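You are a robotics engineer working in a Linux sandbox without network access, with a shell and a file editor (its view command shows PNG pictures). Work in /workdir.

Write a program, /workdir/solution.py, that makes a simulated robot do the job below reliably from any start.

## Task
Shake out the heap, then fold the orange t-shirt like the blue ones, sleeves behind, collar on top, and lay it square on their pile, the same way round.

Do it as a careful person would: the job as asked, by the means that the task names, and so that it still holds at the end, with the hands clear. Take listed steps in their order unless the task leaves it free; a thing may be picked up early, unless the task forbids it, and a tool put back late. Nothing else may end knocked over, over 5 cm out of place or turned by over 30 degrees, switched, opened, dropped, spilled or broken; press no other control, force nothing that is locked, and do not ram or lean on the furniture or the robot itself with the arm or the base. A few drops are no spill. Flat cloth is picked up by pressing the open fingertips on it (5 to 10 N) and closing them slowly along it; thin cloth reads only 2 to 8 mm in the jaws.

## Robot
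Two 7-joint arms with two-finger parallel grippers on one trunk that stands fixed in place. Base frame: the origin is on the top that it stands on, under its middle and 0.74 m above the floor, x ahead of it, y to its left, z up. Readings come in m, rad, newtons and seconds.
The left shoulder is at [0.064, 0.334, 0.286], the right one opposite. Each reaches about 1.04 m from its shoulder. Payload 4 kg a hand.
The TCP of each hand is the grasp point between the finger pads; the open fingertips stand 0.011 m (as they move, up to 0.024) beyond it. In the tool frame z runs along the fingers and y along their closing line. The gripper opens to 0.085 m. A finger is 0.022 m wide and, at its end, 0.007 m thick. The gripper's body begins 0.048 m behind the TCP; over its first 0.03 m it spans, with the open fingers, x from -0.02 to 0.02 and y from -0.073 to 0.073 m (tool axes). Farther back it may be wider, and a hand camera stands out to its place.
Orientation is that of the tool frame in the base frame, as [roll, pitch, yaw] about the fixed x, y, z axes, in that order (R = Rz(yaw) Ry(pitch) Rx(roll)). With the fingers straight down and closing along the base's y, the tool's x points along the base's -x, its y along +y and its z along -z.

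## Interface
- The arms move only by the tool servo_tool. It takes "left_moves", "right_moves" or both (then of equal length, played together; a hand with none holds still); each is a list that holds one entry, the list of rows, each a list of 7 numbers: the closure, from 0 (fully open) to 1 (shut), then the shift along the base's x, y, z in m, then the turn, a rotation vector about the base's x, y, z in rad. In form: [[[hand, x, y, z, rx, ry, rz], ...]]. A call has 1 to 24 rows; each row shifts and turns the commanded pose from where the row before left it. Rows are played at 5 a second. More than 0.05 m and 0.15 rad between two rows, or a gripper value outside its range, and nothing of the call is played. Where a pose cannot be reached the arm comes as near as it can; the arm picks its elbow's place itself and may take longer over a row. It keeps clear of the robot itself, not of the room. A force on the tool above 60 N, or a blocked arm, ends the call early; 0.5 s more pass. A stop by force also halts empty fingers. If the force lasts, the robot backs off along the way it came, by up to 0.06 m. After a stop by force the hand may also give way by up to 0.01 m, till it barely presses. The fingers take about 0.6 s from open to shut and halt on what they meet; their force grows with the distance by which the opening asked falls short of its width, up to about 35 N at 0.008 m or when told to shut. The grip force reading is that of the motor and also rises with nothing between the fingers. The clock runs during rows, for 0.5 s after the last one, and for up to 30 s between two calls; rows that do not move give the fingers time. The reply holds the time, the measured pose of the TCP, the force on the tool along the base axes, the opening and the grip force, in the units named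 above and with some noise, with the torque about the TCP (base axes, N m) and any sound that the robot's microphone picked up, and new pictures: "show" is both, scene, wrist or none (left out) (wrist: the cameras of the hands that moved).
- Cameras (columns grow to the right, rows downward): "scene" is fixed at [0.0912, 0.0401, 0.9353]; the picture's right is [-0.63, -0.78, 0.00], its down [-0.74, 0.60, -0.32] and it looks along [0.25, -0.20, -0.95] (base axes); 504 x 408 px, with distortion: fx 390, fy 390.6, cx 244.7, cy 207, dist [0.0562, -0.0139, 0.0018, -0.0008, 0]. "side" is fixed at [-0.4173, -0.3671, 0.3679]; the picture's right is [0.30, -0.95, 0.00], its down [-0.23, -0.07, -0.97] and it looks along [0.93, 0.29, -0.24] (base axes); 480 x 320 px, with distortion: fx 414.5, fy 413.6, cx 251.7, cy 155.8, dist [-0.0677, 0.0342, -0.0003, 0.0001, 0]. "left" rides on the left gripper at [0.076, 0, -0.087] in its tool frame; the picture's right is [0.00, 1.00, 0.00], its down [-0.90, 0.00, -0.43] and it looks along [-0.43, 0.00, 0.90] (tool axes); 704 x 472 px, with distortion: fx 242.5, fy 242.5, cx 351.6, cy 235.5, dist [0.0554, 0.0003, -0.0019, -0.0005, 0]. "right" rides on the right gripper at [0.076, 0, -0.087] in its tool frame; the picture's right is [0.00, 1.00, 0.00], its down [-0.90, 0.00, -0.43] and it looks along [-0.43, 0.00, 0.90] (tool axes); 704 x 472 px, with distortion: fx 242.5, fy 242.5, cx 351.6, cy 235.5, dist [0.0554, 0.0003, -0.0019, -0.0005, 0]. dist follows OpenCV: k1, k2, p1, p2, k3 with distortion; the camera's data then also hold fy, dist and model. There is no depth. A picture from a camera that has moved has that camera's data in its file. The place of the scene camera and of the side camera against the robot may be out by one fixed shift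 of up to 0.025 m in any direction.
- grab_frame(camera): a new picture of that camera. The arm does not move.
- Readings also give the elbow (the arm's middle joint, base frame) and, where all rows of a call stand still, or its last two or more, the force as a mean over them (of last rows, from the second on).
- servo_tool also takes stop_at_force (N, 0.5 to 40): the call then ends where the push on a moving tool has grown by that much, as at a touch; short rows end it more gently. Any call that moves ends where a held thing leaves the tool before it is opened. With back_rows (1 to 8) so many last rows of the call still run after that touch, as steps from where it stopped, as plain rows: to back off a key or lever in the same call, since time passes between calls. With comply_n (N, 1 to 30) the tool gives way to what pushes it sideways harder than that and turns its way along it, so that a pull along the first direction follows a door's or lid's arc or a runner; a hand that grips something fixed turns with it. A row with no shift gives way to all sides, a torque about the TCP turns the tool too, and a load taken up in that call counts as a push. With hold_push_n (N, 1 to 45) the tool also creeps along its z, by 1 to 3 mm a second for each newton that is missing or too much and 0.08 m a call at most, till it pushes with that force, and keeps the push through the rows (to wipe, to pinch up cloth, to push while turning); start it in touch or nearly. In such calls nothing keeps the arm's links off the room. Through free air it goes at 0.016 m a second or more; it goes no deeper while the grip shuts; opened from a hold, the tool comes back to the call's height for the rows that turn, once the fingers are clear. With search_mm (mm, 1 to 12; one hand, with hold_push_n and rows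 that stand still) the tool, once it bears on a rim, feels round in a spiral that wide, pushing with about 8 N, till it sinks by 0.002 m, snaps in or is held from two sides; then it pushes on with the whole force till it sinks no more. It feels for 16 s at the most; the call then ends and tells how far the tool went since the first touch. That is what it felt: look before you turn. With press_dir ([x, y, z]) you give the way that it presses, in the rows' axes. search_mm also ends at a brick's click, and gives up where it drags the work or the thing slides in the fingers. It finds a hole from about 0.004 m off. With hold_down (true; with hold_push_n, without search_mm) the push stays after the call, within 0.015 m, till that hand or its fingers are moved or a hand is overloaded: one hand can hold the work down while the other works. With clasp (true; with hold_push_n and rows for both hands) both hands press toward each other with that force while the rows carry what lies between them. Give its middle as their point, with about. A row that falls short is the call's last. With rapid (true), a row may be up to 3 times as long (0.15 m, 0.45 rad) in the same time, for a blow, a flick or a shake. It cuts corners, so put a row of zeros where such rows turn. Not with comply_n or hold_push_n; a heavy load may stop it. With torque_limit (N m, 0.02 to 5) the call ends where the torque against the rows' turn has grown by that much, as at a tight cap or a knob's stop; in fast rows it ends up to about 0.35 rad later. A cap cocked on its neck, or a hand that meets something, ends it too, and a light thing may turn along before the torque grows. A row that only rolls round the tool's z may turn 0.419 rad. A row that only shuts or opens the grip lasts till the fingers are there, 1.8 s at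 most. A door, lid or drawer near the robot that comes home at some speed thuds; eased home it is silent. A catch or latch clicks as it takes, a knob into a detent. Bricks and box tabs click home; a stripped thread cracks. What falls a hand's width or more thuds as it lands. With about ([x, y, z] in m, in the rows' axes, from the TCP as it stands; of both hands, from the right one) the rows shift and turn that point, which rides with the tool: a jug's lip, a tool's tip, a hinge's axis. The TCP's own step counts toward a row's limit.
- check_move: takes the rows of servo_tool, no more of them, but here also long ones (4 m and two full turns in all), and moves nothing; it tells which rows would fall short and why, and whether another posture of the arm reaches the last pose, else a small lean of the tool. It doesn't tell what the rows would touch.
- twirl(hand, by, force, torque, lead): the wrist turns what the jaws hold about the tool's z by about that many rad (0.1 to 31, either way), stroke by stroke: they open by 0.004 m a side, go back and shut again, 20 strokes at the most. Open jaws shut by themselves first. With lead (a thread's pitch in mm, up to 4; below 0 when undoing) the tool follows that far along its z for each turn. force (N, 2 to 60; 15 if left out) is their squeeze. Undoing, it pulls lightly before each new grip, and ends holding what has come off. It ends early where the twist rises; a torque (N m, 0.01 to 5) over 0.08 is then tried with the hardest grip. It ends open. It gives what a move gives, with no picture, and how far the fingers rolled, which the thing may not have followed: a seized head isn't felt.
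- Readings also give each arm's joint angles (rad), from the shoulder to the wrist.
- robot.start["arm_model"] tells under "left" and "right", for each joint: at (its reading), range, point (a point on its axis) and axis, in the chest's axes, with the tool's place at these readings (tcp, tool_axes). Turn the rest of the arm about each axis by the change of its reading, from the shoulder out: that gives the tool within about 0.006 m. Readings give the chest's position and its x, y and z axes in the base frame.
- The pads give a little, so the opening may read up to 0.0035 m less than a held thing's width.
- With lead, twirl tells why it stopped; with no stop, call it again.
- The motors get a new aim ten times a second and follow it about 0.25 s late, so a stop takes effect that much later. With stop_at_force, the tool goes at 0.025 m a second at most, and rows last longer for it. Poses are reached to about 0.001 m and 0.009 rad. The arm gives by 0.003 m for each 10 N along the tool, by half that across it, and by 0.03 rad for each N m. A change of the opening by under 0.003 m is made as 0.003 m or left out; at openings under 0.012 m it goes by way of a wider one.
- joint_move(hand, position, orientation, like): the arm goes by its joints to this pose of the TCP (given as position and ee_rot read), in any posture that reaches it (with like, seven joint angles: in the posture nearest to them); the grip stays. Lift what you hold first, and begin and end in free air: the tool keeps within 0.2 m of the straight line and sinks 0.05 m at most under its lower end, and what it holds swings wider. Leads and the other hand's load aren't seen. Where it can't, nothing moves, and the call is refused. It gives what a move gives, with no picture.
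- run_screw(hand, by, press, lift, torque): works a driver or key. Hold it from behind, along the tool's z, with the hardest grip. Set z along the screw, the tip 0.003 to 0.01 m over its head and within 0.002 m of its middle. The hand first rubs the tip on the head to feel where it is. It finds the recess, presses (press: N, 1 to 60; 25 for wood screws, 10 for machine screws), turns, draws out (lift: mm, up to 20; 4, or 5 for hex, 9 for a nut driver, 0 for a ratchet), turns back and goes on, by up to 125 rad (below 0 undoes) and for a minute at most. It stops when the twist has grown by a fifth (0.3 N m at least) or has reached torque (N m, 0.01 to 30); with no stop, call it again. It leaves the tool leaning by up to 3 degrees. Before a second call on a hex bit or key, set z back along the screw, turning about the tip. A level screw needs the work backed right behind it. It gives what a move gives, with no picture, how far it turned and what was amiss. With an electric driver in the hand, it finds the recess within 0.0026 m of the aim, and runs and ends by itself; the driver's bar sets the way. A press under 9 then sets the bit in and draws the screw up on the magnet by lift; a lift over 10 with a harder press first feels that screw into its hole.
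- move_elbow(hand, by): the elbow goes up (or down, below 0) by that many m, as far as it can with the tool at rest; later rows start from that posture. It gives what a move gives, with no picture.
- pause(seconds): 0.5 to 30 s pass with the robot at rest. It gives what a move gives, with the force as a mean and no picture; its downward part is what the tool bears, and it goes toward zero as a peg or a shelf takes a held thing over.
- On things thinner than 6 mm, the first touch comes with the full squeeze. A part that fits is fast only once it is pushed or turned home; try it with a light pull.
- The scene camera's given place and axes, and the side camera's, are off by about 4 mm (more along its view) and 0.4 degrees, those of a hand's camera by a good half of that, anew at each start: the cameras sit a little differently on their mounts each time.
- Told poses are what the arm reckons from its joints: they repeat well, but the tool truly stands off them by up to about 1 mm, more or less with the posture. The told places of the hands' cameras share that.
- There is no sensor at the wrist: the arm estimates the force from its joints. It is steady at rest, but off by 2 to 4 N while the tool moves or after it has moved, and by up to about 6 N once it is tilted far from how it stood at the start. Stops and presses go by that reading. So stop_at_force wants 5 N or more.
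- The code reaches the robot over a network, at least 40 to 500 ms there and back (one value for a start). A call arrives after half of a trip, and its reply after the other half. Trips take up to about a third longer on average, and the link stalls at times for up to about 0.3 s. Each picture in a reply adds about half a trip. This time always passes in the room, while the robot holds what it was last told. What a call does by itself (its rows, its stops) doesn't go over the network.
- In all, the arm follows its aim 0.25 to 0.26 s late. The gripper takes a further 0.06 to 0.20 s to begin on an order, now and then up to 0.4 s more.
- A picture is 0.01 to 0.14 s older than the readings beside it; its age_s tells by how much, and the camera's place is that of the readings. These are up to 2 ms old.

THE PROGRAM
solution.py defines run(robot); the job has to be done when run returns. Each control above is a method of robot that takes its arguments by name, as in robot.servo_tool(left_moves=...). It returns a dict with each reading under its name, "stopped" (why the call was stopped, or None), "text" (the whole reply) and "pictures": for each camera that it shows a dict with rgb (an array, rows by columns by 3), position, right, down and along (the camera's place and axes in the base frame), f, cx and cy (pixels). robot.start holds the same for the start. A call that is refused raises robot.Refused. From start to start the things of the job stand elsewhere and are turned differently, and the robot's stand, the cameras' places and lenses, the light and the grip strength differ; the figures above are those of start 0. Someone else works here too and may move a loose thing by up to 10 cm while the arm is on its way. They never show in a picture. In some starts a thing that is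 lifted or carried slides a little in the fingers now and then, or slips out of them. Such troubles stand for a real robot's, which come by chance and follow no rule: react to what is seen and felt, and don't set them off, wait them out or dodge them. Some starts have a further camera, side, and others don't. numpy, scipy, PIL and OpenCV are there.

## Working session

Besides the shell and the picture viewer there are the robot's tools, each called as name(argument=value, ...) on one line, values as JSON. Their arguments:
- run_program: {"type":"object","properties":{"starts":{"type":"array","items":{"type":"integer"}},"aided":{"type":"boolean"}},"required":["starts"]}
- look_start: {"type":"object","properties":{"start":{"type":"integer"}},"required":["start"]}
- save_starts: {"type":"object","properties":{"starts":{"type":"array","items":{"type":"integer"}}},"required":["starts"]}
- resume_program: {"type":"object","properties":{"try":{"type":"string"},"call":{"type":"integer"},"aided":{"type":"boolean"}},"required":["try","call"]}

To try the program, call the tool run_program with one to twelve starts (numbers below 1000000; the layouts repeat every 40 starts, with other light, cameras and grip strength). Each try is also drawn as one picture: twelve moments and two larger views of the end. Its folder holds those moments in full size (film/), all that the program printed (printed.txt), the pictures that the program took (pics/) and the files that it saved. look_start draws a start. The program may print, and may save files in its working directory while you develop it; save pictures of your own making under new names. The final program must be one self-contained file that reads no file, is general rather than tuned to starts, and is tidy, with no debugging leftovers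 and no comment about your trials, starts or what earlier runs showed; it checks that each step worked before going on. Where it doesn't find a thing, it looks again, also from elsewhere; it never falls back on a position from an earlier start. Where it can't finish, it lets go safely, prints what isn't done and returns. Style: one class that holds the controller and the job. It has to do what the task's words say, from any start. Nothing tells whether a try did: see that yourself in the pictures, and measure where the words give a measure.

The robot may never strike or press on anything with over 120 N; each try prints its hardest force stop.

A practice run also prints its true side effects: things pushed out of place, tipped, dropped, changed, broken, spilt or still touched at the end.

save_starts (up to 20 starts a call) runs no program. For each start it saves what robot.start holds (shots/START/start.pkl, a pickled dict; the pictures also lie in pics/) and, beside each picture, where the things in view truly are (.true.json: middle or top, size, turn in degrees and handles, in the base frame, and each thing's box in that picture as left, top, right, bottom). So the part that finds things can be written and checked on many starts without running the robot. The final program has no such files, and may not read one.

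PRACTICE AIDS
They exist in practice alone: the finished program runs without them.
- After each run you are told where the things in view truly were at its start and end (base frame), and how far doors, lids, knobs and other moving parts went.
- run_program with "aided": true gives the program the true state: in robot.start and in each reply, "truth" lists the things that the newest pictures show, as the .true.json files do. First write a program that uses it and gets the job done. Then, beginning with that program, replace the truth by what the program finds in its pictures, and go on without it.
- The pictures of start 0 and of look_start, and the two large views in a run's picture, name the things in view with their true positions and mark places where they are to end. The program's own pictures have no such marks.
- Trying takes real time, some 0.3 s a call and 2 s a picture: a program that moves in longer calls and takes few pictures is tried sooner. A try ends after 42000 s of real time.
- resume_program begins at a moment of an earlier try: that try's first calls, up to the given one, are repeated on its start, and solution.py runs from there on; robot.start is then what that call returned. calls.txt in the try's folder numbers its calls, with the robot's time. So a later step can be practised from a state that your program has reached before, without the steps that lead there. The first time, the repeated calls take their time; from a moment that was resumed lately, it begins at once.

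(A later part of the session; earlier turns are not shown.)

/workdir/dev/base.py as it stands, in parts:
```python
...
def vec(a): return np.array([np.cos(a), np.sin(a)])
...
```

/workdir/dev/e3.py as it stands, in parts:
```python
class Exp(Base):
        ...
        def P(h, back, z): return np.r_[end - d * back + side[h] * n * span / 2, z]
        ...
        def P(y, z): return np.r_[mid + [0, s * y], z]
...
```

View /workdir/v/a.png

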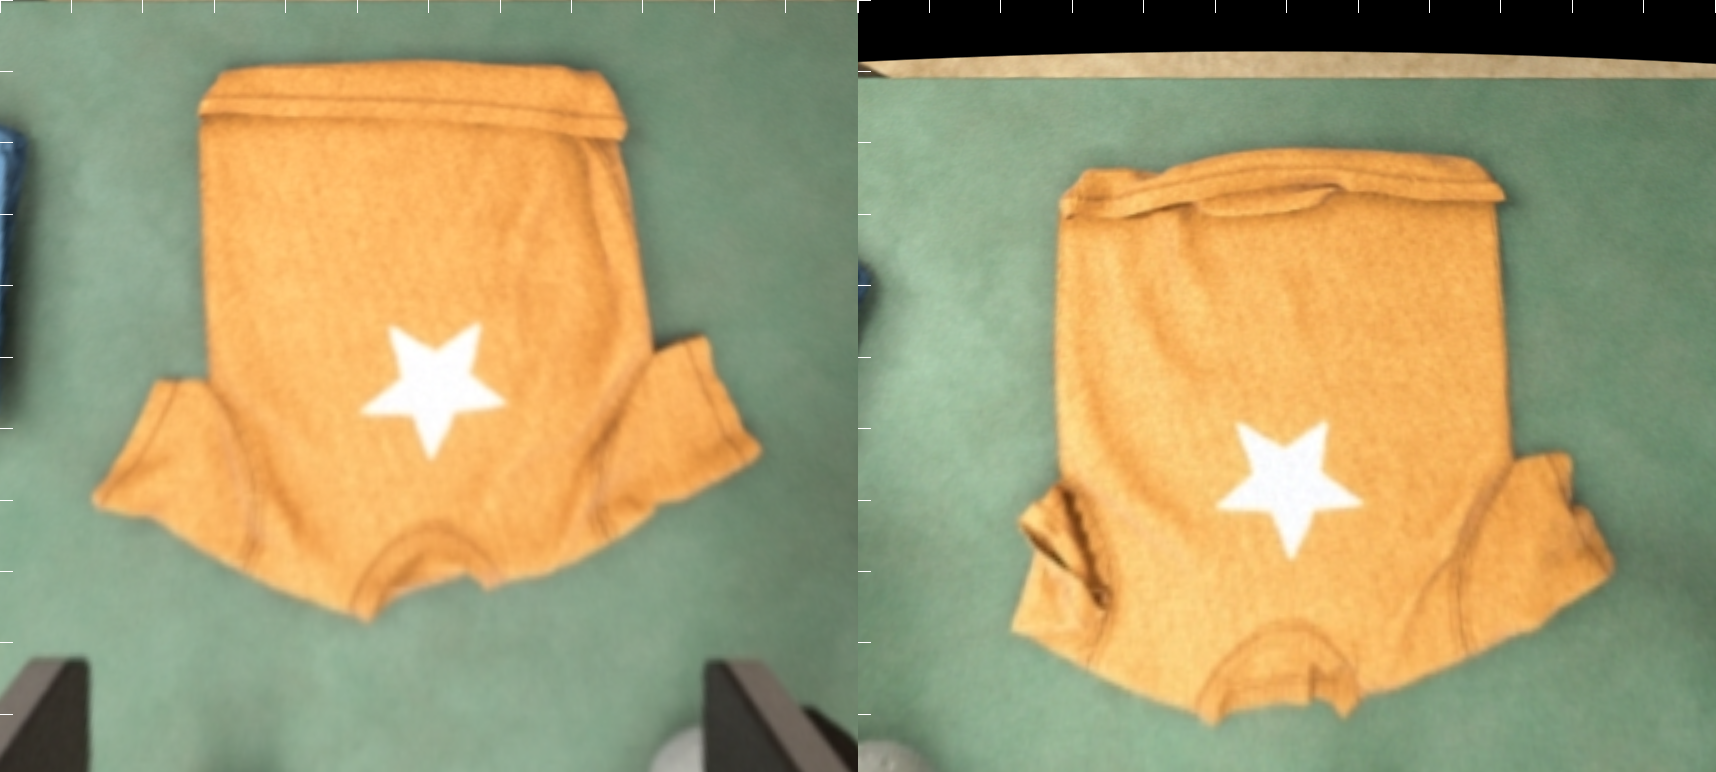

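```bash
cd /workdir/dev; cat > jit.py <<'E'
"""Tiny Python-subset -> x86-64 compiler. Types: int, and 4-wide float (scalars are broadcast)."""
import ast, inspect, textwrap, struct, mmap, ctypes, numpy as np
GP = [0, 1, 2, 6, 7, 8, 9, 10]   # int expression stack; r11 scratch; rbx frame
class C:
    def __init__(s, fn, env):
        s.env = env; s.b = bytearray(); s.vars = {}; s.lab = {}; s.fix = []; s.nl = 0; s.loops = []
        s.frame = np.zeros(4 * 600 + 16, 'f4'); s.base = (s.frame.ctypes.data + 15) // 16 * 16
        s.mem = s.frame[(s.base - s.frame.ctypes.data) // 4:]; s.n = 0; s.consts = {}
        s.e(0x53); s.movi(3, s.base)
        s.block(ast.parse(textwrap.dedent(inspect.getsource(fn))).body[0].body)
        s.e(0x5b, 0xc3)
        for at, l in s.fix: s.b[at:at + 4] = struct.pack('<i', s.lab[l] - at - 4)
        s.m = mmap.mmap(-1, len(s.b) + 16, prot=7); s.m.write(bytes(s.b))
        s.f = ctypes.CFUNCTYPE(None)(ctypes.addressof(ctypes.c_char.from_buffer(s.m)))
    def __call__(s): s.f()
    def e(s, *a): s.b += bytes(a)
    def slot(s): s.n += 1; assert s.n < 600; return ('m', 3, None, (s.n - 1) * 16)
    def const(s, v):
        if v not in s.consts:
            m = s.consts[v] = s.slot()
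            if v == 'abs': s.mem.view('u4')[m[3] // 4:m[3] // 4 + 4] = 0x7fffffff
            else: s.mem[m[3] // 4:m[3] // 4 + 4] = v
        return s.consts[v]
    def modrm(s, r, m):
        if isinstance(m, int): return 0, m >> 3, bytes([0xc0 | (r & 7) << 3 | m & 7])
        _, b, i, d = m
        if i is None: return 0, b >> 3, bytes([0x80 | (r & 7) << 3 | b & 7]) + struct.pack('<i', d)
        return i >> 3, b >> 3, bytes([0x84 | (r & 7) << 3, (i & 7) << 3 | b & 7]) + struct.pack('<i', d)
    def op(s, code, r, m, w=1):
        x, b, t = s.modrm(r, m); s.e(0x40 | w << 3 | (r >> 3) << 2 | x << 1 | b); s.b += bytes(code) + t
    def v(s, code, r, a, m, pp=0, mm=1, w=0, imm=None):
        x, b, t = s.modrm(r, m)
        s.e(0xc4, (~(r >> 3) & 1) << 7 | (~x & 1) << 6 | (~b & 1) << 5 | mm, w << 7 | (~a & 15) << 3 | pp, code); s.b += t
        if imm is not None: s.e(imm)
    def movi(s, r, v): s.e(0x48 | r >> 3, 0xb8 | r & 7); s.b += struct.pack('<q', v)
    def new(s): s.nl += 1; return s.nl
    def here(s, l): s.lab[l] = len(s.b)
    def jump(s, l, cc=None):
        s.e(0xe9) if cc is None else s.e(0x0f, 0x80 | cc)
        s.fix.append((len(s.b), l)); s.b += bytes(4)
    def val(s, n):
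        if isinstance(n, ast.Constant): return n.value
        if isinstance(n, ast.Name) and n.id not in s.vars: return s.env[n.id]
    def ty(s, n):
        c = s.val(n)
        if c is not None: return 'i' if isinstance(c, (int, np.integer)) else 'f'
        if isinstance(n, ast.Name): return s.vars[n.id][0]
        if isinstance(n, ast.Subscript): return 'i' if s.env[n.value.id].dtype.kind == 'i' else 'f'
        if isinstance(n, ast.BinOp): return 'i' if s.ty(n.left) == s.ty(n.right) == 'i' and not isinstance(n.op, ast.Div) else 'f'
        if isinstance(n, ast.UnaryOp): return s.ty(n.operand)
        if isinstance(n, ast.Call):
            if n.func.id == 'int': return 'i'
            if n.func.id in ('min', 'max') and all(s.ty(a) == 'i' for a in n.args): return 'i'
        return 'f'
    def addr(s, n, g, x):
        a = s.env[n.value.id]; idx = n.slice.elts if isinstance(n.slice, ast.Tuple) else [n.slice]
        assert a.itemsize == 4
        d = 0; first = True
        for k, i in enumerate(idx):
            c = s.val(i)
            if c is not None: d += c * a.strides[k]; continue
            gg = g if first else g + 1
            s.int(i, gg, x); s.op([0x69], GP[gg], GP[gg]); s.b += struct.pack('<i', a.strides[k])
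            if not first: s.op([0x03], GP[g], GP[gg])
            first = False
        s.movi(11, a.ctypes.data)
        return ('m', 11, None if first else GP[g], d), len(idx) < a.ndim
    def int(s, n, g, x):
        r = GP[g]; c = s.val(n); assert s.ty(n) == 'i', ast.dump(n)
        if c is not None: s.movi(r, int(c))
        elif isinstance(n, ast.Name): s.op([0x8b], r, s.vars[n.id][1])
        elif isinstance(n, ast.Subscript): s.op([0x63], r, s.addr(n, g, x)[0])
        elif isinstance(n, ast.UnaryOp): s.int(n.operand, g, x); s.op([0xf7], 3, r)
        elif isinstance(n, ast.BinOp):
            s.int(n.left, g, x); s.int(n.right, g + 1, x)
            s.op({ast.Add: [3], ast.Sub: [0x2b], ast.Mult: [0x0f, 0xaf], ast.BitAnd: [0x23]}[type(n.op)], r, GP[g + 1])
        elif n.func.id == 'int': s.flt(n.args[0], g, x); s.v(0x2c, r, 0, x, pp=2, w=1)
        else:
            s.int(n.args[0], g, x); s.int(n.args[1], g + 1, x); s.op([0x3b], r, GP[g + 1])
            s.op([0x0f, 0x4f if n.func.id == 'min' else 0x4c], r, GP[g + 1])
    def opnd(s, n, g, x):
        c = s.val(n)
        if c is not None: return s.const(float(c))
        if isinstance(n, ast.Name) and s.ty(n) == 'f': return s.vars[n.id][1]
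        s.flt(n, g, x); return x
    def flt(s, n, g, x):
        assert x < 14
        if s.val(n) is not None or (isinstance(n, ast.Name) and s.ty(n) == 'f'): s.v(0x10, x, 0, s.opnd(n, g, x))
        elif s.ty(n) == 'i': s.int(n, g, x); s.v(0x2a, x, x, GP[g], pp=2, w=1); s.v(0xc6, x, x, x, imm=0)
        elif isinstance(n, ast.Subscript):
            m, full = s.addr(n, g, x)
            s.v(0x10, x, 0, m) if full else s.v(0x18, x, 0, m, pp=1, mm=2)
        elif isinstance(n, ast.Attribute): s.flt(n.value, g, x); s.v(0xc6, x, x, x, imm=0x55 * 'xyzw'.index(n.attr))
        elif isinstance(n, ast.UnaryOp): s.flt(n.operand, g, x); s.v(0x59, x, x, s.const(-1.0))
        elif isinstance(n, ast.BinOp):
            s.flt(n.left, g, x); s.v({ast.Add: 0x58, ast.Sub: 0x5c, ast.Mult: 0x59, ast.Div: 0x5e}[type(n.op)], x, x, s.opnd(n.right, g, x + 1))
        else:
            f = n.func.id; s.flt(n.args[0], g, x)
            if f == 'sqrt': s.v(0x51, x, 0, x)
            elif f == 'abs': s.v(0x54, x, x, s.const('abs'))
            elif f in ('min', 'max'): s.v(0x5d if f == 'min' else 0x5f, x, x, s.opnd(n.args[1], g, x + 1))
            elif f == 'dot':
                s.v(0x59, x, x, s.opnd(n.args[1], g, x + 1))
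                s.v(0xc6, 14, x, x, imm=0x55); s.v(0xc6, 15, x, x, imm=0xaa); s.v(0xc6, x, x, x, imm=0); s.v(0x58, x, x, 14); s.v(0x58, x, x, 15)
            elif f == 'cross':
                s.flt(n.args[1], g, x + 1)
                s.v(0xc6, 14, x + 1, x + 1, imm=0xc9); s.v(0xc6, 15, x, x, imm=0xc9); s.v(0x59, 14, 14, x); s.v(0x59, 15, 15, x + 1); s.v(0x5c, x, 14, 15); s.v(0xc6, x, x, x, imm=0xc9)
            elif f == 'vec':
                s.v(0x0c, x, x, s.opnd(n.args[1], g, x + 1), pp=1, mm=3, imm=2); s.v(0x0c, x, x, s.opnd(n.args[2], g, x + 1), pp=1, mm=3, imm=4); s.v(0x0c, x, x, s.const(0.0), pp=1, mm=3, imm=8)
            else: assert f == 'float', f
    def cond(s, n, l, want):
        if isinstance(n, ast.BoolOp):
            if isinstance(n.op, ast.Or) == want:
                for v in n.values: s.cond(v, l, want)
            else:
                k = s.new()
                for v in n.values[:-1]: s.cond(v, k, not want)
                s.cond(n.values[-1], l, want); s.here(k)
            return
        a, b, o = n.left, n.comparators[0], type(n.ops[0]); assert len(n.ops) == 1
        if s.ty(a) == s.ty(b) == 'i':
            s.int(a, 0, 0); s.int(b, 1, 0); s.op([0x3b], 0, 1); cc = {ast.Lt: 12, ast.GtE: 13, ast.LtE: 14, ast.Gt: 15, ast.Eq: 4, ast.NotEq: 5}[o]
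        else:
            s.flt(a, 0, 0); s.v(0x2e, 0, 0, s.opnd(b, 0, 1)); cc = {ast.Lt: 2, ast.GtE: 3, ast.LtE: 6, ast.Gt: 7, ast.Eq: 4, ast.NotEq: 5}[o]
        s.jump(l, cc if want else cc ^ 1)
    def assign(s, t, v):
        if isinstance(t, ast.Name):
            k = s.vars[t.id][0] if t.id in s.vars else s.ty(v)
            s.int(v, 0, 0) if k == 'i' else s.flt(v, 0, 0)
            if t.id not in s.vars: s.vars[t.id] = (k, s.slot())
            s.op([0x89], 0, s.vars[t.id][1]) if k == 'i' else s.v(0x11, 0, 0, s.vars[t.id][1])
        elif s.ty(t) == 'i': s.int(v, 0, 0); s.op([0x89], 0, s.addr(t, 1, 0)[0], w=0)
        else:
            s.flt(v, 0, 0); m, full = s.addr(t, 0, 1); s.v(0x11, 0, 0, m, pp=0 if full else 2)
    def block(s, body):
        for n in body:
            if isinstance(n, ast.Assign): s.assign(n.targets[0], n.value)
            elif isinstance(n, ast.AugAssign): s.assign(n.target, ast.BinOp(n.target, n.op, n.value))
            elif isinstance(n, ast.If):
                a, b = s.new(), s.new(); s.cond(n.test, a, False); s.block(n.body)
                if n.orelse: s.jump(b)
                s.here(a); s.block(n.orelse); s.here(b)
            elif isinstance(n, (ast.For, ast.While)):
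                a, c, b = s.new(), s.new(), s.new()
                if isinstance(n, ast.For):
                    r = n.iter.args; s.assign(n.target, r[0] if len(r) > 1 else ast.Constant(0))
                    end = ast.Name('_e%d' % a); s.assign(end, r[-1]); test = ast.Compare(n.target, [ast.Lt()], [end])
                else: test = n.test
                s.here(a); s.cond(test, b, False); s.loops.append((c, b)); s.block(n.body); s.loops.pop(); s.here(c)
                if isinstance(n, ast.For): s.op([0xff], 0, s.vars[n.target.id][1])
                s.jump(a); s.here(b)
            elif isinstance(n, ast.Continue): s.jump(s.loops[-1][0])
            elif isinstance(n, ast.Break): s.jump(s.loops[-1][1])
            elif not isinstance(n, (ast.Pass, ast.Expr)): raise SyntaxError(ast.dump(n))
E
cat > cloth.py <<'E'
import numpy as np, cv2, os
from scipy.spatial import Delaunay
from scipy.sparse.csgraph import dijkstra
from jit import C
HALF = [(0.157, 0), (0.157, 0.255), (0.195, 0.248), (0.235, 0.335), (0.125, 0.385), (0.048, 0.42), (0.028, 0.403)]
OUT = np.array(HALF + [(0, 0.398)] + [(-x, y) for x, y in HALF[::-1]])
def inside(P, m=0.0):
    c = (OUT * 1000).astype('f4'); return np.array([cv2.pointPolygonTest(c, (float(p[0] * 1000), float(p[1] * 1000)), True) > m * 1000 for p in P])
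def mesh(h=0.0175):
    B = np.concatenate([np.linspace(a, b, max(1, round(np.linalg.norm(b - a) / h)), endpoint=False) for a, b in zip(OUT, np.roll(OUT, -1, 0))])
    G = np.array([((i + 0.5 * (j % 2)) * h, j * h * 0.866) for i in range(-20, 20) for j in range(35)])
    G = G[inside(G, h * 0.55)] ; G += np.random.RandomState(0).uniform(-.12, .12, G.shape) * h
    U = np.r_[B, G]; T = Delaunay(U).simplices
    a = np.cross(np.c_[U[T[:, 1]] - U[T[:, 0]], np.zeros(len(T))], np.c_[U[T[:, 2]] - U[T[:, 0]], np.zeros(len(T))])[:, 2]
    k = inside(U[T].mean(1), 0.001) & (abs(a) > 2e-5); T = T[k]; a = a[k]; T[a < 0] = T[a < 0][:, ::-1]
    return U, T
U, TRI = mesh(); N = len(U); NT = len(TRI)
ed = {}
for t in TRI:
    for k in range(3): ed.setdefault(tuple(sorted((t[k], t[(k + 1) % 3]))), []).append(t[(k + 2) % 3])
i4 = lambda a: np.ascontiguousarray(a, 'i4'); f4 = lambda a: np.ascontiguousarray(a, 'f4')
keys = list(ed); np.random.RandomState(1).shuffle(keys)
E = i4(keys); NE = len(E); EL = f4(np.linalg.norm(U[E[:, 0]] - U[E[:, 1]], axis=1))
BI = i4([list(k) + ed[k] for k in keys if len(ed[k]) == 2]); NB = len(BI)
BK = []
for b in BI:
    w = np.linalg.svd(np.c_[U[b], np.ones(4)].T)[2][-1]; BK.append(w / np.linalg.norm(w))
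BK = f4(BK); T = i4(TRI)
D = np.linalg.norm(U[:, None] - U[None], axis=2)
img = np.zeros((450, 500), 'u1'); cv2.fillPoly(img, [np.int32(OUT * 1000 + [250, 10])], 1); img = cv2.dilate(img, np.ones((5, 5)))
vis = np.ones((N, N), bool)
for s in np.linspace(0.05, 0.95, 14):
    q = np.int32((U[:, None] * s + U[None] * (1 - s)) * 1000 + [250, 10]); vis &= img[q[..., 1], q[..., 0]] > 0
GEO = f4(dijkstra(D * vis)); RD = f4(D)
X = np.zeros((N, 4), 'f4'); P = X.copy(); V = X.copy(); KV = X.copy(); X0 = X.copy(); NRM = X.copy(); EXT = X.copy()
W = np.ones(N, 'f4'); TH = np.zeros((N, 2), 'i4') - 1; PIN = np.zeros(N, 'f4')
MAXP = 120000
PA = np.zeros((MAXP, 4), 'i4'); PT = np.zeros(MAXP, 'f4'); I = np.zeros(8, 'i4')
# 0 bend, 1 mu table, 2 mu self, 3 drag, 4 compress, 5 travel, 6 max speed, 7 rebuild at, 8 normal drag
F = np.zeros(16, 'f4'); F[:5] = [0.05, 0.7, 0.5, 0.6, 0.1]; F[8] = 6.0
TAB = np.zeros((24, 4), 'f4'); BOX = np.zeros((3, 4), 'f4'); CYL = f4([[0, 0, 0.058, 0.1], [0.06, 0.33, 0.05, 0.3], [0.06, -0.33, 0.05, 0.3]])
LO = np.zeros((NE, 4), 'f4'); HI = LO.copy(); ORD = i4(np.arange(NE)); VO = i4(np.arange(N))
DT = 0.00125; TK = 0.0042; MARG = 0.007; RAD = TK + MARG
def _step():
    for it in range(I[0]):
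        mv = 0.0
        for i in range(N):
            x = X[i]; P[i] = x
            if W[i] > 0.0:
                v = V[i]; n = NRM[i]; d = dot(v, n)
                v = v * (1.0 - F[3] * DT) - n * (d * (abs(d) * 2.0 + 0.3) * F[8] * DT) + (vec(0.0, 0.0, -9.81) + EXT[i]) * DT
            else: v = KV[i]
            X[i] = x + v * DT
        for k in range(NB):
            a = BI[k, 0]; b = BI[k, 1]; c = BI[k, 2]; e = BI[k, 3]; q = BK[k]
            r = (X[a] * q.x + X[b] * q.y + X[c] * q.z + X[e] * q.w) * F[0] + (V[a] * q.x + V[b] * q.y + V[c] * q.z + V[e] * q.w) * (DT * 0.04)
            X[a] -= r * (q.x * W[a]); X[b] -= r * (q.y * W[b]); X[c] -= r * (q.z * W[c]); X[e] -= r * (q.w * W[e])
        for rep in range(2):
            for k in range(NE):
                a = E[k, 0]; b = E[k, 1]; v = X[b] - X[a]; d = sqrt(dot(v, v)) + 1e-9
                s = d - EL[k]
                s = (max(s, 0.0) + min(s, 0.0) * F[4]) / (d * (W[a] + W[b] + 1e-9))
                X[a] += v * (s * W[a]); X[b] -= v * (s * W[b])
        for i in range(N):
            for k in range(2):
                a = TH[i, k]
                if a >= 0 and W[i] > 0.0:
                    v = X[i] - X[a]; d = sqrt(dot(v, v)); s = GEO[i, a] * 1.02 + 0.002
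                    if d > s: X[i] -= v * (0.3 * (d - s) / d)
        for i in range(N):
            v = X[i] - P[i]; mv = max(mv, dot(v, v))
        F[5] += 2.0 * sqrt(mv) + 0.00002
        if F[5] > F[7]:
            F[5] = 0.0; F[7] = MARG; np_ = 0
            for k in range(NE):
                LO[k] = min(X[E[k, 0]], X[E[k, 1]]); HI[k] = max(X[E[k, 0]], X[E[k, 1]]) + RAD
            for k in range(1, NE):
                a = ORD[k]; s = dot(LO[a], vec(0.0, 1.0, 0.0)); j = k
                while j > 0 and LO[ORD[j - 1], 1] > s:
                    ORD[j] = ORD[j - 1]; j -= 1
                ORD[j] = a
            for k in range(NE):
                a = ORD[k]; lo = LO[a]; hi = HI[a]
                for j in range(k + 1, NE):
                    b = ORD[j]; v = max(LO[b] - hi, lo - HI[b])
                    if v.y > 0.0: break
                    if max(v.x, v.z) < 0.0 and np_ < 100000:
                        if min(min(RD[E[a, 0], E[b, 0]], RD[E[a, 0], E[b, 1]]), min(RD[E[a, 1], E[b, 0]], RD[E[a, 1], E[b, 1]])) > 0.024:
                            PA[np_, 0] = E[a, 0]; PA[np_, 1] = E[a, 1]; PA[np_, 2] = E[b, 0]; PA[np_, 3] = E[b, 1]; PT[np_] = -1.0; np_ += 1
            I[1] = np_
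            for k in range(NT):
                a = T[k, 0]; b = T[k, 1]; c = T[k, 2]
                lo = min(min(X[a], X[b]), X[c]) - RAD; hi = max(max(X[a], X[b]), X[c]) + RAD
                for i in range(N):
                    v = max(X[i] - hi, lo - X[i])
                    if max(max(v.x, v.y), v.z) < 0.0 and np_ < MAXP:
                        if min(min(RD[i, a], RD[i, b]), RD[i, c]) > 0.012:
                            PA[np_, 0] = i; PA[np_, 1] = a; PA[np_, 2] = b; PA[np_, 3] = c; PT[np_] = -1.0; np_ += 1
            I[2] = np_
        now = F[5]
        for k in range(I[2]):
            if PT[k] > now: continue
            a = PA[k, 0]; b = PA[k, 1]; c = PA[k, 2]; e = PA[k, 3]
            if k < I[1]:
                u = P[b] - P[a]; v = P[e] - P[c]; r = P[a] - P[c]
                uu = dot(u, u); vv = dot(v, v); uv = dot(u, v); ur = dot(u, r); vr = dot(v, r)
                s = min(max((uv * vr - vv * ur) / (uu * vv - uv * uv + 1e-14), 0.0), 1.0)
                t = min(max((uv * s + vr) / (vv + 1e-12), 0.0), 1.0); s = min(max((uv * t - ur) / (uu + 1e-12), 0.0), 1.0)
                ka = 1.0 - s; kb = s; kc = t - 1.0; ke = -t
                ok = min(min(s, 1.0 - s), min(t, 1.0 - t))
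            else:
                u = P[c] - P[b]; v = P[e] - P[b]; r = P[a] - P[b]
                uu = dot(u, u); vv = dot(v, v); uv = dot(u, v); ur = dot(u, r); vr = dot(v, r); d = 1.0 / (uu * vv - uv * uv + 1e-14)
                s = max((vv * ur - uv * vr) * d, 0.0); t = max((uu * vr - uv * ur) * d, 0.0); d = 1.0 / max(s + t, 1.0); s *= d; t *= d
                ka = 1.0; kb = s + t - 1.0; kc = -s; ke = -t; ok = 1.0
            r = P[a] * ka + P[b] * kb + P[c] * kc + P[e] * ke; d = sqrt(dot(r, r)) + 1e-9
            PT[k] = now + (d - TK) * 0.9
            if d > TK + 0.001 or ok <= 0.0: continue
            n = r / d; v = X[a] * ka + X[b] * kb + X[c] * kc + X[e] * ke
            s = min(TK, d + 0.00015) - dot(v, n)
            if s > 0.0:
                v = v - r; v = v - n * dot(v, n); t = sqrt(dot(v, v)) + 1e-12
                r = (n * s - v * min(1.0, F[2] * s / t)) / (ka * ka * W[a] + kb * kb * W[b] + kc * kc * W[c] + ke * ke * W[e] + 0.02)
                X[a] += r * (ka * W[a]); X[b] += r * (kb * W[b]); X[c] += r * (kc * W[c]); X[e] += r * (ke * W[e])
        mv = 0.0
        for i in range(N):
            x = X[i]
            if W[i] > 0.0:
                for k in range(3):
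                    q = CYL[k]; v = vec(x.x - q.x, x.y - q.y, 0.0); d = dot(v, v)
                    if d < q.z * q.z and x.z < q.w:
                        d = sqrt(d) + 1e-9
                        if q.w - x.z < q.z - d: x = vec(x.x, x.y, q.w)
                        else: x += v * (q.z / d - 1.0)
                g = 0.0022
                if x.z < 0.046:
                    v = x - BOX[0]; uu = dot(v, BOX[1]); vv = dot(v, BOX[2]); s = 0.098 - abs(uu); t = 0.117 - abs(vv)
                    if s > 0.0 and t > 0.0:
                        if 0.0442 - x.z < min(s, t): g = 0.0442
                        elif s < t: x += BOX[1] * (s * uu / abs(uu))
                        else: x += BOX[2] * (t * vv / abs(vv))
                s = g - x.z
                if s > 0.0:
                    t = -1.0; n = vec(0.0, 0.0, 0.0)
                    for k in range(I[3]):
                        d = dot(vec(x.x, x.y, 1.0), TAB[k])
                        if d > t:
                            t = d; n = TAB[k]
                    if t < 0.0 and s < 0.04:
                        if -t < s: x -= vec(n.x, n.y, 0.0) * t
                        else:
                            v = x - P[i]; v = vec(v.x, v.y, 0.0)
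                            x = x + vec(0.0, 0.0, s) - v * min(1.0, F[1] * s / (sqrt(dot(v, v)) + 1e-12))
                    if x.z < -0.74: x = vec(P[i, 0], P[i, 1], -0.74)
                X[i] = x
            v = (x - P[i]) / DT; d = sqrt(dot(v, v)) + 1e-9
            V[i] = v * min(1.0, 2.0 / d); mv = max(mv, d)
        F[6] = mv
    for i in range(N): NRM[i] = 0.0
    for k in range(NT):
        a = T[k, 0]; b = T[k, 1]; c = T[k, 2]; n = cross(X[b] - X[a], X[c] - X[a]); NRM[a] += n; NRM[b] += n; NRM[c] += n
    for i in range(N):
        n = NRM[i]; NRM[i] = n / (sqrt(dot(n, n)) + 1e-12)
step = C(_step, globals())
# rasteriser: RV = (u, v, 1/depth), RA = attributes
RV = np.zeros((6000, 4), 'f4'); RA = RV.copy(); RT = np.zeros((8000, 4), 'i4'); ZB = np.zeros((720, 720), 'f4'); AB = np.zeros((720, 720, 4), 'f4'); IB = np.zeros((720, 720), 'i4')
def _raster():
    for k in range(I[4]):
        a = RV[RT[k, 0]]; b = RV[RT[k, 1]]; c = RV[RT[k, 2]]
        lo = min(min(a, b), c); hi = max(max(a, b), c)
        d = (b.x - a.x) * (c.y - a.y) - (b.y - a.y) * (c.x - a.x)
        if lo.z <= 0.0 or abs(d) < 1e-6: continue
        m = RT[k, 3]
        if m == 1 and d > 0.0: m = 2
        for y in range(max(int(lo.y), 0), min(int(hi.y) + 1, I[6])):
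            for x in range(max(int(lo.x), 0), min(int(hi.x) + 1, I[5])):
                px = x - a.x; py = y - a.y
                s = (px * (c.y - a.y) - py * (c.x - a.x)) / d; t = (py * (b.x - a.x) - px * (b.y - a.y)) / d
                if s >= 0.0 and t >= 0.0 and s + t <= 1.0:
                    u = (1.0 - s - t) * a.z; s *= b.z; t *= c.z; z = u + s + t
                    if z > ZB[y, x]:
                        ZB[y, x] = z; IB[y, x] = m; AB[y, x] = (RA[RT[k, 0]] * u + RA[RT[k, 1]] * s + RA[RT[k, 2]] * t) / z
raster = C(_raster, globals())
def key(p): return int(np.argmin(np.linalg.norm(U - p, axis=1)))
KEYS = [key((-.157, 0)), key((.157, 0)), key((.235, .335)), key((-.235, .335)), key((0, .398))]
def advance(n=8): I[0] = n; step()
def reset(x): X[:, :3] = x; P[:] = X; V[:] = 0; F[5] = 1; F[7] = 0; W[:] = 1; TH[:] = -1; EXT[:] = 0
def table(poly):
    poly = np.array(poly, float); c = poly.mean(0); I[3] = len(poly)
    for k, (a, b) in enumerate(zip(poly, np.roll(poly, -1, 0))):
        n = np.array([b[1] - a[1], a[0] - b[0]]); n /= np.linalg.norm(n); n *= np.sign(n @ (a - c)); TAB[k, :3] = [*n, -n @ a]
if __name__ == '__main__':
    import time
    table([(-2, -2), (2, -2), (2, 2), (-2, 2)]); BOX[0, :2] = 5; BOX[1, 0] = BOX[2, 1] = 1
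    print(N, NE, NT)
    for kb in (0.1, 0.05, 0.02, 0.01):
        F[0] = kb
        # 5 cm folded flap, left to settle
        x = np.c_[U[:, 0] + 1, U[:, 1], np.full(N, .0022)]; r = 0.012; s = 0.09 - U[:, 1]; a = np.clip(s / r, 0, np.pi); m = s > 0
        x[m, 1] = (0.09 - r * np.sin(a) + np.maximum(s - np.pi * r, 0))[m]; x[m, 2] += (r - r * np.cos(a))[m]
        reset(x); t = time.time()
        for i in range(200): advance()
        print(kb, 'top', X[:, 2].max(), 'hem', X[KEYS[0], :3], 'ymin', X[:, 1].min(), time.time() - t, I[1:3], F[6])
E
python3 cloth.py
```

```text
548 1549 1002
0.1 top 0.0022 hem [ 8.4396100e-01 -3.9044349e-04  2.2000000e-03] ymin -0.0004009642 0.35611629486083984 [  21 1799] 1e-09
0.05 top 0.0022 hem [8.4354383e-01 2.9778696e-04 2.2000000e-03] ymin -0.00012134165 0.3437652587890625 [  21 1801] 1e-09
0.02 top 0.01850582 hem [0.8425235  0.13937952 0.00636074] ymin 0.07338876 0.3014965057373047 [3580 6747] 0.0017107789
0.01 top 0.016401976 hem [0.8422111  0.14092204 0.00636613] ymin 0.073957056 0.33966755867004395 [4839 8609] 0.00484201
```

```bash
cd /workdir; ls -la . dev runs | head -100
```

```text
.:
total 52
drwxr-xr-x  8 agent agent  4096 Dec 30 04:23 .
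drwxr-xr-x 22 root  root   4096 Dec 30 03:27 ..
drwxr-xr-x  2 agent agent  4096 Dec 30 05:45 dev
drwxr-xr-x  2 agent agent  4096 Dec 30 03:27 pics
drwxr-xr-x 27 agent agent  4096 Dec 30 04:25 runs
drwxr-xr-x 42 agent agent  4096 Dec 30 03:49 shots
-rw-r--r--  1 agent agent 13061 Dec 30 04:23 solution.py
drwxr-xr-x  3 agent agent  4096 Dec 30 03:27 start0
drwxr-xr-x  2 agent agent  4096 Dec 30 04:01 v

dev:
total 72
drwxr-xr-x 2 agent agent  4096 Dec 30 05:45 .
drwxr-xr-x 8 agent agent  4096 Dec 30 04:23 ..
-rw-r--r-- 1 agent agent  6319 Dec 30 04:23 base.py
-rw-r--r-- 1 agent agent 12106 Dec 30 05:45 cloth.py
-rw-r--r-- 1 agent agent   698 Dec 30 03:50 e1.py
-rw-r--r-- 1 agent agent  1510 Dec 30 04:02 e2.py
-rw-r--r-- 1 agent agent  5340 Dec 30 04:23 e3.py
-rw-r--r-- 1 agent agent  1084 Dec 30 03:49 geo.py
-rw-r--r-- 1 agent agent  9409 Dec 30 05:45 jit.py
-rw-r--r-- 1 agent agent  1455 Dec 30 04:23 mock0.py
-rw-r--r-- 1 agent agent   734 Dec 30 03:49 mont.py
-rw-r--r-- 1 agent agent  1402 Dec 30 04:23 vis.py

runs:
total 108
drwxr-xr-x 27 agent agent 4096 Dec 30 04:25 .
drwxr-xr-x  8 agent agent 4096 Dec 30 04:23 ..
drwxr-xr-x  4 agent agent 4096 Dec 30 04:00 003_start10
drwxr-xr-x  4 agent agent 4096 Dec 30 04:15 004_start0
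drwxr-xr-x  4 agent agent 4096 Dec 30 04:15 004_start1
drwxr-xr-x  4 agent agent 4096 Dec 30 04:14 004_start13
drwxr-xr-x  4 agent agent 4096 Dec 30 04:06 004_start17
drwxr-xr-x  4 agent agent 4096 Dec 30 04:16 004_start2
drwxr-xr-x  4 agent agent 4096 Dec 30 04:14 004_start24
drwxr-xr-x  4 agent agent 4096 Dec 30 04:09 004_start3
drwxr-xr-x  4 agent agent 4096 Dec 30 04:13 004_start31
drwxr-xr-x  4 agent agent 4096 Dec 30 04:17 004_start39
drwxr-xr-x  4 agent agent 4096 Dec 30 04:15 004_start5
drwxr-xr-x  4 agent agent 4096 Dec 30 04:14 004_start7
drwxr-xr-x  4 agent agent 4096 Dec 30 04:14 004_start9
drwxr-xr-x  4 agent agent 4096 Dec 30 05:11 005_start10
drwxr-xr-x  4 agent agent 4096 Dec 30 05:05 005_start13
drwxr-xr-x  4 agent agent 4096 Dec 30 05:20 005_start17
drwxr-xr-x  4 agent agent 4096 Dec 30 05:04 005_start2
drwxr-xr-x  4 agent agent 4096 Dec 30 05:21 005_start24
drwxr-xr-x  4 agent agent 4096 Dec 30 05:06 005_start25
drwxr-xr-x  4 agent agent 4096 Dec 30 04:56 005_start30
drwxr-xr-x  4 agent agent 4096 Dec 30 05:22 005_start32
drwxr-xr-x  4 agent agent 4096 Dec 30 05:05 005_start33
drwxr-xr-x  4 agent agent 4096 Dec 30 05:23 005_start34
drwxr-xr-x  4 agent agent 4096 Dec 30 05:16 005_start5
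drwxr-xr-x  4 agent agent 4096 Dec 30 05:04 005_start64
```

```bash
cd /workdir/dev; cat base.py; cat vis.py
```

```text
import time, json, pickle
import cv2
import numpy as np
from scipy.spatial.transform import Rotation as Rot

HANDS = ("left", "right")
OTHER = {"left": "right", "right": "left"}
SH = {"left": np.array([0.06, 0.33]), "right": np.array([0.06, -0.33])}
L1, L2, L3, SHZ = 0.4208, 0.3143, 0.3095, 0.2857
def wrap(a): return (a + np.pi) % (2 * np.pi) - np.pi
def unit(v): v = np.asarray(v, float); return v / max(np.linalg.norm(v), 1e-9)
def ang(v): return float(np.arctan2(v[1], v[0]))
def vec(a): return np.array([np.cos(a), np.sin(a)])
def perp(v): return np.array([-v[1], v[0]])
def planar(r, z, tilt):
    a, b = r - L3 * np.sin(tilt), z + L3 * np.cos(tilt) - SHZ
    c = (a * a + b * b - L1 * L1 - L2 * L2) / (2 * L1 * L2)
    q4 = np.arccos(np.clip(c, -1, 1))
    q2 = np.arctan2(a, b) - np.arctan2(L2 * np.sin(q4), L1 + L2 * np.cos(q4))
    return q2, q4, np.pi - q2 - q4 - tilt
TILTS = np.array(sorted(np.arange(-0.8, 1.3, 0.01), key=abs))
def lean(h, p):
    q2, q4, q6 = planar(np.linalg.norm(p[:2] - SH[h]), p[2], TILTS)
    ok = (q4 < 2.47) & (q4 > 0.45) & (q6 < 1.93)
    return TILTS[np.argmax(ok)]
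def tool(h, p, yaw):
    """yaw: direction of the tool's x (camera side)"""
    p = np.asarray(p, float)
    R = Rot.from_euler("z", yaw) * Rot.from_euler("x", np.pi)
    return Rot.from_rotvec(np.r_[-perp(unit(p[:2] - SH[h])), 0] * lean(h, p)) * R
def reachout(w): return 0.024 - (0.0567 - np.sqrt(0.057 ** 2 - (w / 2 - 0.006) ** 2))
def closure(w): return float(np.clip(1 - w / 0.085, 0, 1))

class Base:
    def __init__(self, robot):
        self.robot = robot
        self.last = robot.start
        self.grip = {h: (0.0 if robot.start[h + "_grip_width"] > 0.015 else 1.0) for h in HANDS}
        self.t0 = time.time()
        self.f = open("log.txt", "w"); self.hist = []; self.n = 0
        self.truth = None
    def log(self, *a): print(*a, file=self.f, flush=True)
    def pos(self, h): return np.array(self.last[h + "_position"], float)
    def rot(self, h): return Rot.from_euler("xyz", self.last[h + "_ee_rot"])
    def yaw(self, h):
        x = self.rot(h).as_matrix()
        z = x[:, 2]; ax = np.cross(z, [0, 0, -1]); s = np.linalg.norm(ax)
        x = Rot.from_rotvec(ax / max(s, 1e-9) * np.arctan2(s, -z[2])).apply(x[:, 0])
        hd = ang(self.pos(h)[:2] - SH[h])
        return hd + wrap(ang(x) - hd)
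    def rows(self, rows, **kw):
        before = self.last
        self.last = self.robot.servo_tool(**{h + "_moves": [[list(map(float, r)) for r in v]] for h, v in rows.items()}, **kw)
        self.hist.append((rows, kw, {k: v for k, v in self.last.items() if k != "pictures"}))
        pickle.dump(self.hist, open("hist.pkl", "wb"))
        for h, v in rows.items(): self.grip[h] = v[-1][0]
        if self.last["stopped"]: self.log("  stopped:", self.last["stopped"])
        extra = [l for l in self.last["text"].split("\n") if not l.startswith(("left", "right", "chest", "t:", "stopped"))]
        if extra: self.log("  text:", extra)
        return self.last
    def path(self, ways, step=0.047, turn=0.14, **kw):
        """ways: hand -> list of (xyz, yaw, grip[, min rows]); None keeps the value"""
        cur = {h: (self.pos(h), self.yaw(h), self.grip[h]) for h in ways}
        poses = {h: [(self.pos(h), self.rot(h), self.grip[h])] for h in ways}
        for i in range(len(next(iter(ways.values())))):
            goal = {h: (cur[h][0] if w[i][0] is None else np.array(w[i][0], float), cur[h][1] if w[i][1] is None else w[i][1], cur[h][2] if w[i][2] is None else w[i][2]) for h, w in ways.items()}
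            n = max(w[i][3] if len(w[i]) > 3 else 1 for w in ways.values())
            while True:
                seg = {}; ok = True
                for h in ways:
                    a, b = cur[h], goal[h]
                    off = (poses[h][-1][1] * tool(h, a[0], a[1]).inv()).as_rotvec()
                    seg[h] = [poses[h][-1]]
                    for k in range(1, n + 1):
                        s = k / n; p = a[0] + (b[0] - a[0]) * s
                        R = Rot.from_rotvec(off * (1 - s)) * tool(h, p, a[1] + (b[1] - a[1]) * s)
                        ok &= np.linalg.norm(p - seg[h][-1][0]) <= step and (R * seg[h][-1][1].inv()).magnitude() <= turn
                        seg[h].append((p, R, a[2] + (b[2] - a[2]) * s))
                if ok or n > 90: break
                n += 1
            for h in ways: poses[h] += seg[h][1:]
            cur = goal
        rows = {h: [np.r_[b[2], b[0] - a[0], (b[1] * a[1].inv()).as_rotvec()] for a, b in zip(v, v[1:])] for h, v in poses.items()}
        n = len(next(iter(rows.values())))
        for i in range(0, n, 24):
            self.rows({h: v[i:i + 24] for h, v in rows.items()}, **kw)
            if self.last["stopped"]: break
        for h in ways:
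            e = np.linalg.norm(self.pos(h) - cur[h][0])
            if e > 0.006: self.log("  SHORT", h, np.round(cur[h][0], 3), self.pos(h), self.last[h + "_joint angles"])
        return self.last
    def fast(self, ways): return self.path(ways, step=0.1, turn=0.3, rapid=True)
    def posture(self, h, p, yaw):
        hd = ang(np.array(p[:2]) - SH[h])
        q2, q4, q6 = planar(np.linalg.norm(np.array(p[:2]) - SH[h]), p[2], lean(h, np.array(p)))
        s = 1 if h == 'left' else -1
        like = [-s * hd, q2, 0, q4, 0, q6, s * wrap(hd - yaw)]
        self.last = self.robot.joint_move(hand=h, position=[float(v) for v in p], orientation=[float(v) for v in tool(h, p, yaw).as_euler("xyz")], like=[float(v) for v in like])
        self.log("posture", h, np.round(like, 2), self.last[h + "_joint angles"], self.last["t"])
    def snap(self, *cams):
        out = []
        for c in cams:
            r = self.robot.grab_frame(camera=c)
            out.append(r["pictures"][c])
            for t in r.get("truth", []):
                if "orange" in t["name"]: self.truth = t
        if self.truth: self.log("   truth", {k: self.truth[k] for k in ("own_corners", "neck", "lies_open", "top_z") if k in self.truth})
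        return out
    def say(self, tag):
        L = self.last
        self.log(f"[{L['t']:.1f} / {time.time()-self.t0:.0f}s] {tag}", *[f"{h[0]} {L[h+'_position']} F{L[h+'_force']} w{L[h+'_grip_width']}" for h in HANDS])
    def save(self, rgb, tag):
        self.n += 1
        cv2.imwrite(f"m{self.n:02d}_{tag}.png", rgb[..., ::-1])
def project(p, P):
    d = np.asarray(P, float) - np.asarray(p["position"])
    z = d @ np.asarray(p["along"]); zz = np.maximum(z, 1e-6)
    x = d @ np.asarray(p["right"]) / zz; y = d @ np.asarray(p["down"]) / zz
    k1, k2, p1, p2, k3 = p.get("dist", [0] * 5)
    r2 = x * x + y * y
    ok = (z > 0.01) & (r2 < 4); r2 = np.minimum(r2, 4)
    s = 1 + k1 * r2 + k2 * r2 * r2 + k3 * r2 ** 3
    u = (x * s + 2 * p1 * x * y + p2 * (r2 + 2 * x * x)) * p["f"] + p["cx"]
    v = (y * s + p1 * (r2 + 2 * y * y) + 2 * p2 * x * y) * p.get("fy", p["f"]) + p["cy"]
    return np.where(ok, u, -1e3), np.where(ok, v, -1e3)
RES = 0.002
GX, GY = np.meshgrid(np.arange(0.8, -0.2, -RES), np.arange(0.7, -0.7, -RES), indexing="ij")
def top(p, z=0.0):
    u, v = project(p, np.stack([GX, GY, np.full_like(GX, z)], -1))
    return cv2.remap(p["rgb"], u.astype("f4"), v.astype("f4"), cv2.INTER_LINEAR)
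def orange(rgb):
    hsv = cv2.cvtColor(cv2.GaussianBlur(rgb, (3, 3), 0), cv2.COLOR_RGB2HSV)
    return (hsv[..., 0] > 5) & (hsv[..., 0] < 24) & (hsv[..., 1] > 115) & (hsv[..., 2] > 50)
def blob(mask, near):
    n, lab, st, cen = cv2.connectedComponentsWithStats(cv2.morphologyEx(mask.astype("u1"), cv2.MORPH_OPEN, np.ones((3, 3))))
    best = min((i for i in range(1, n) if st[i, 4] > 500), key=lambda i: np.hypot(GX[lab == i] - near[0], GY[lab == i] - near[1]).min())
    return np.c_[GX[lab == best], GY[lab == best]]
```

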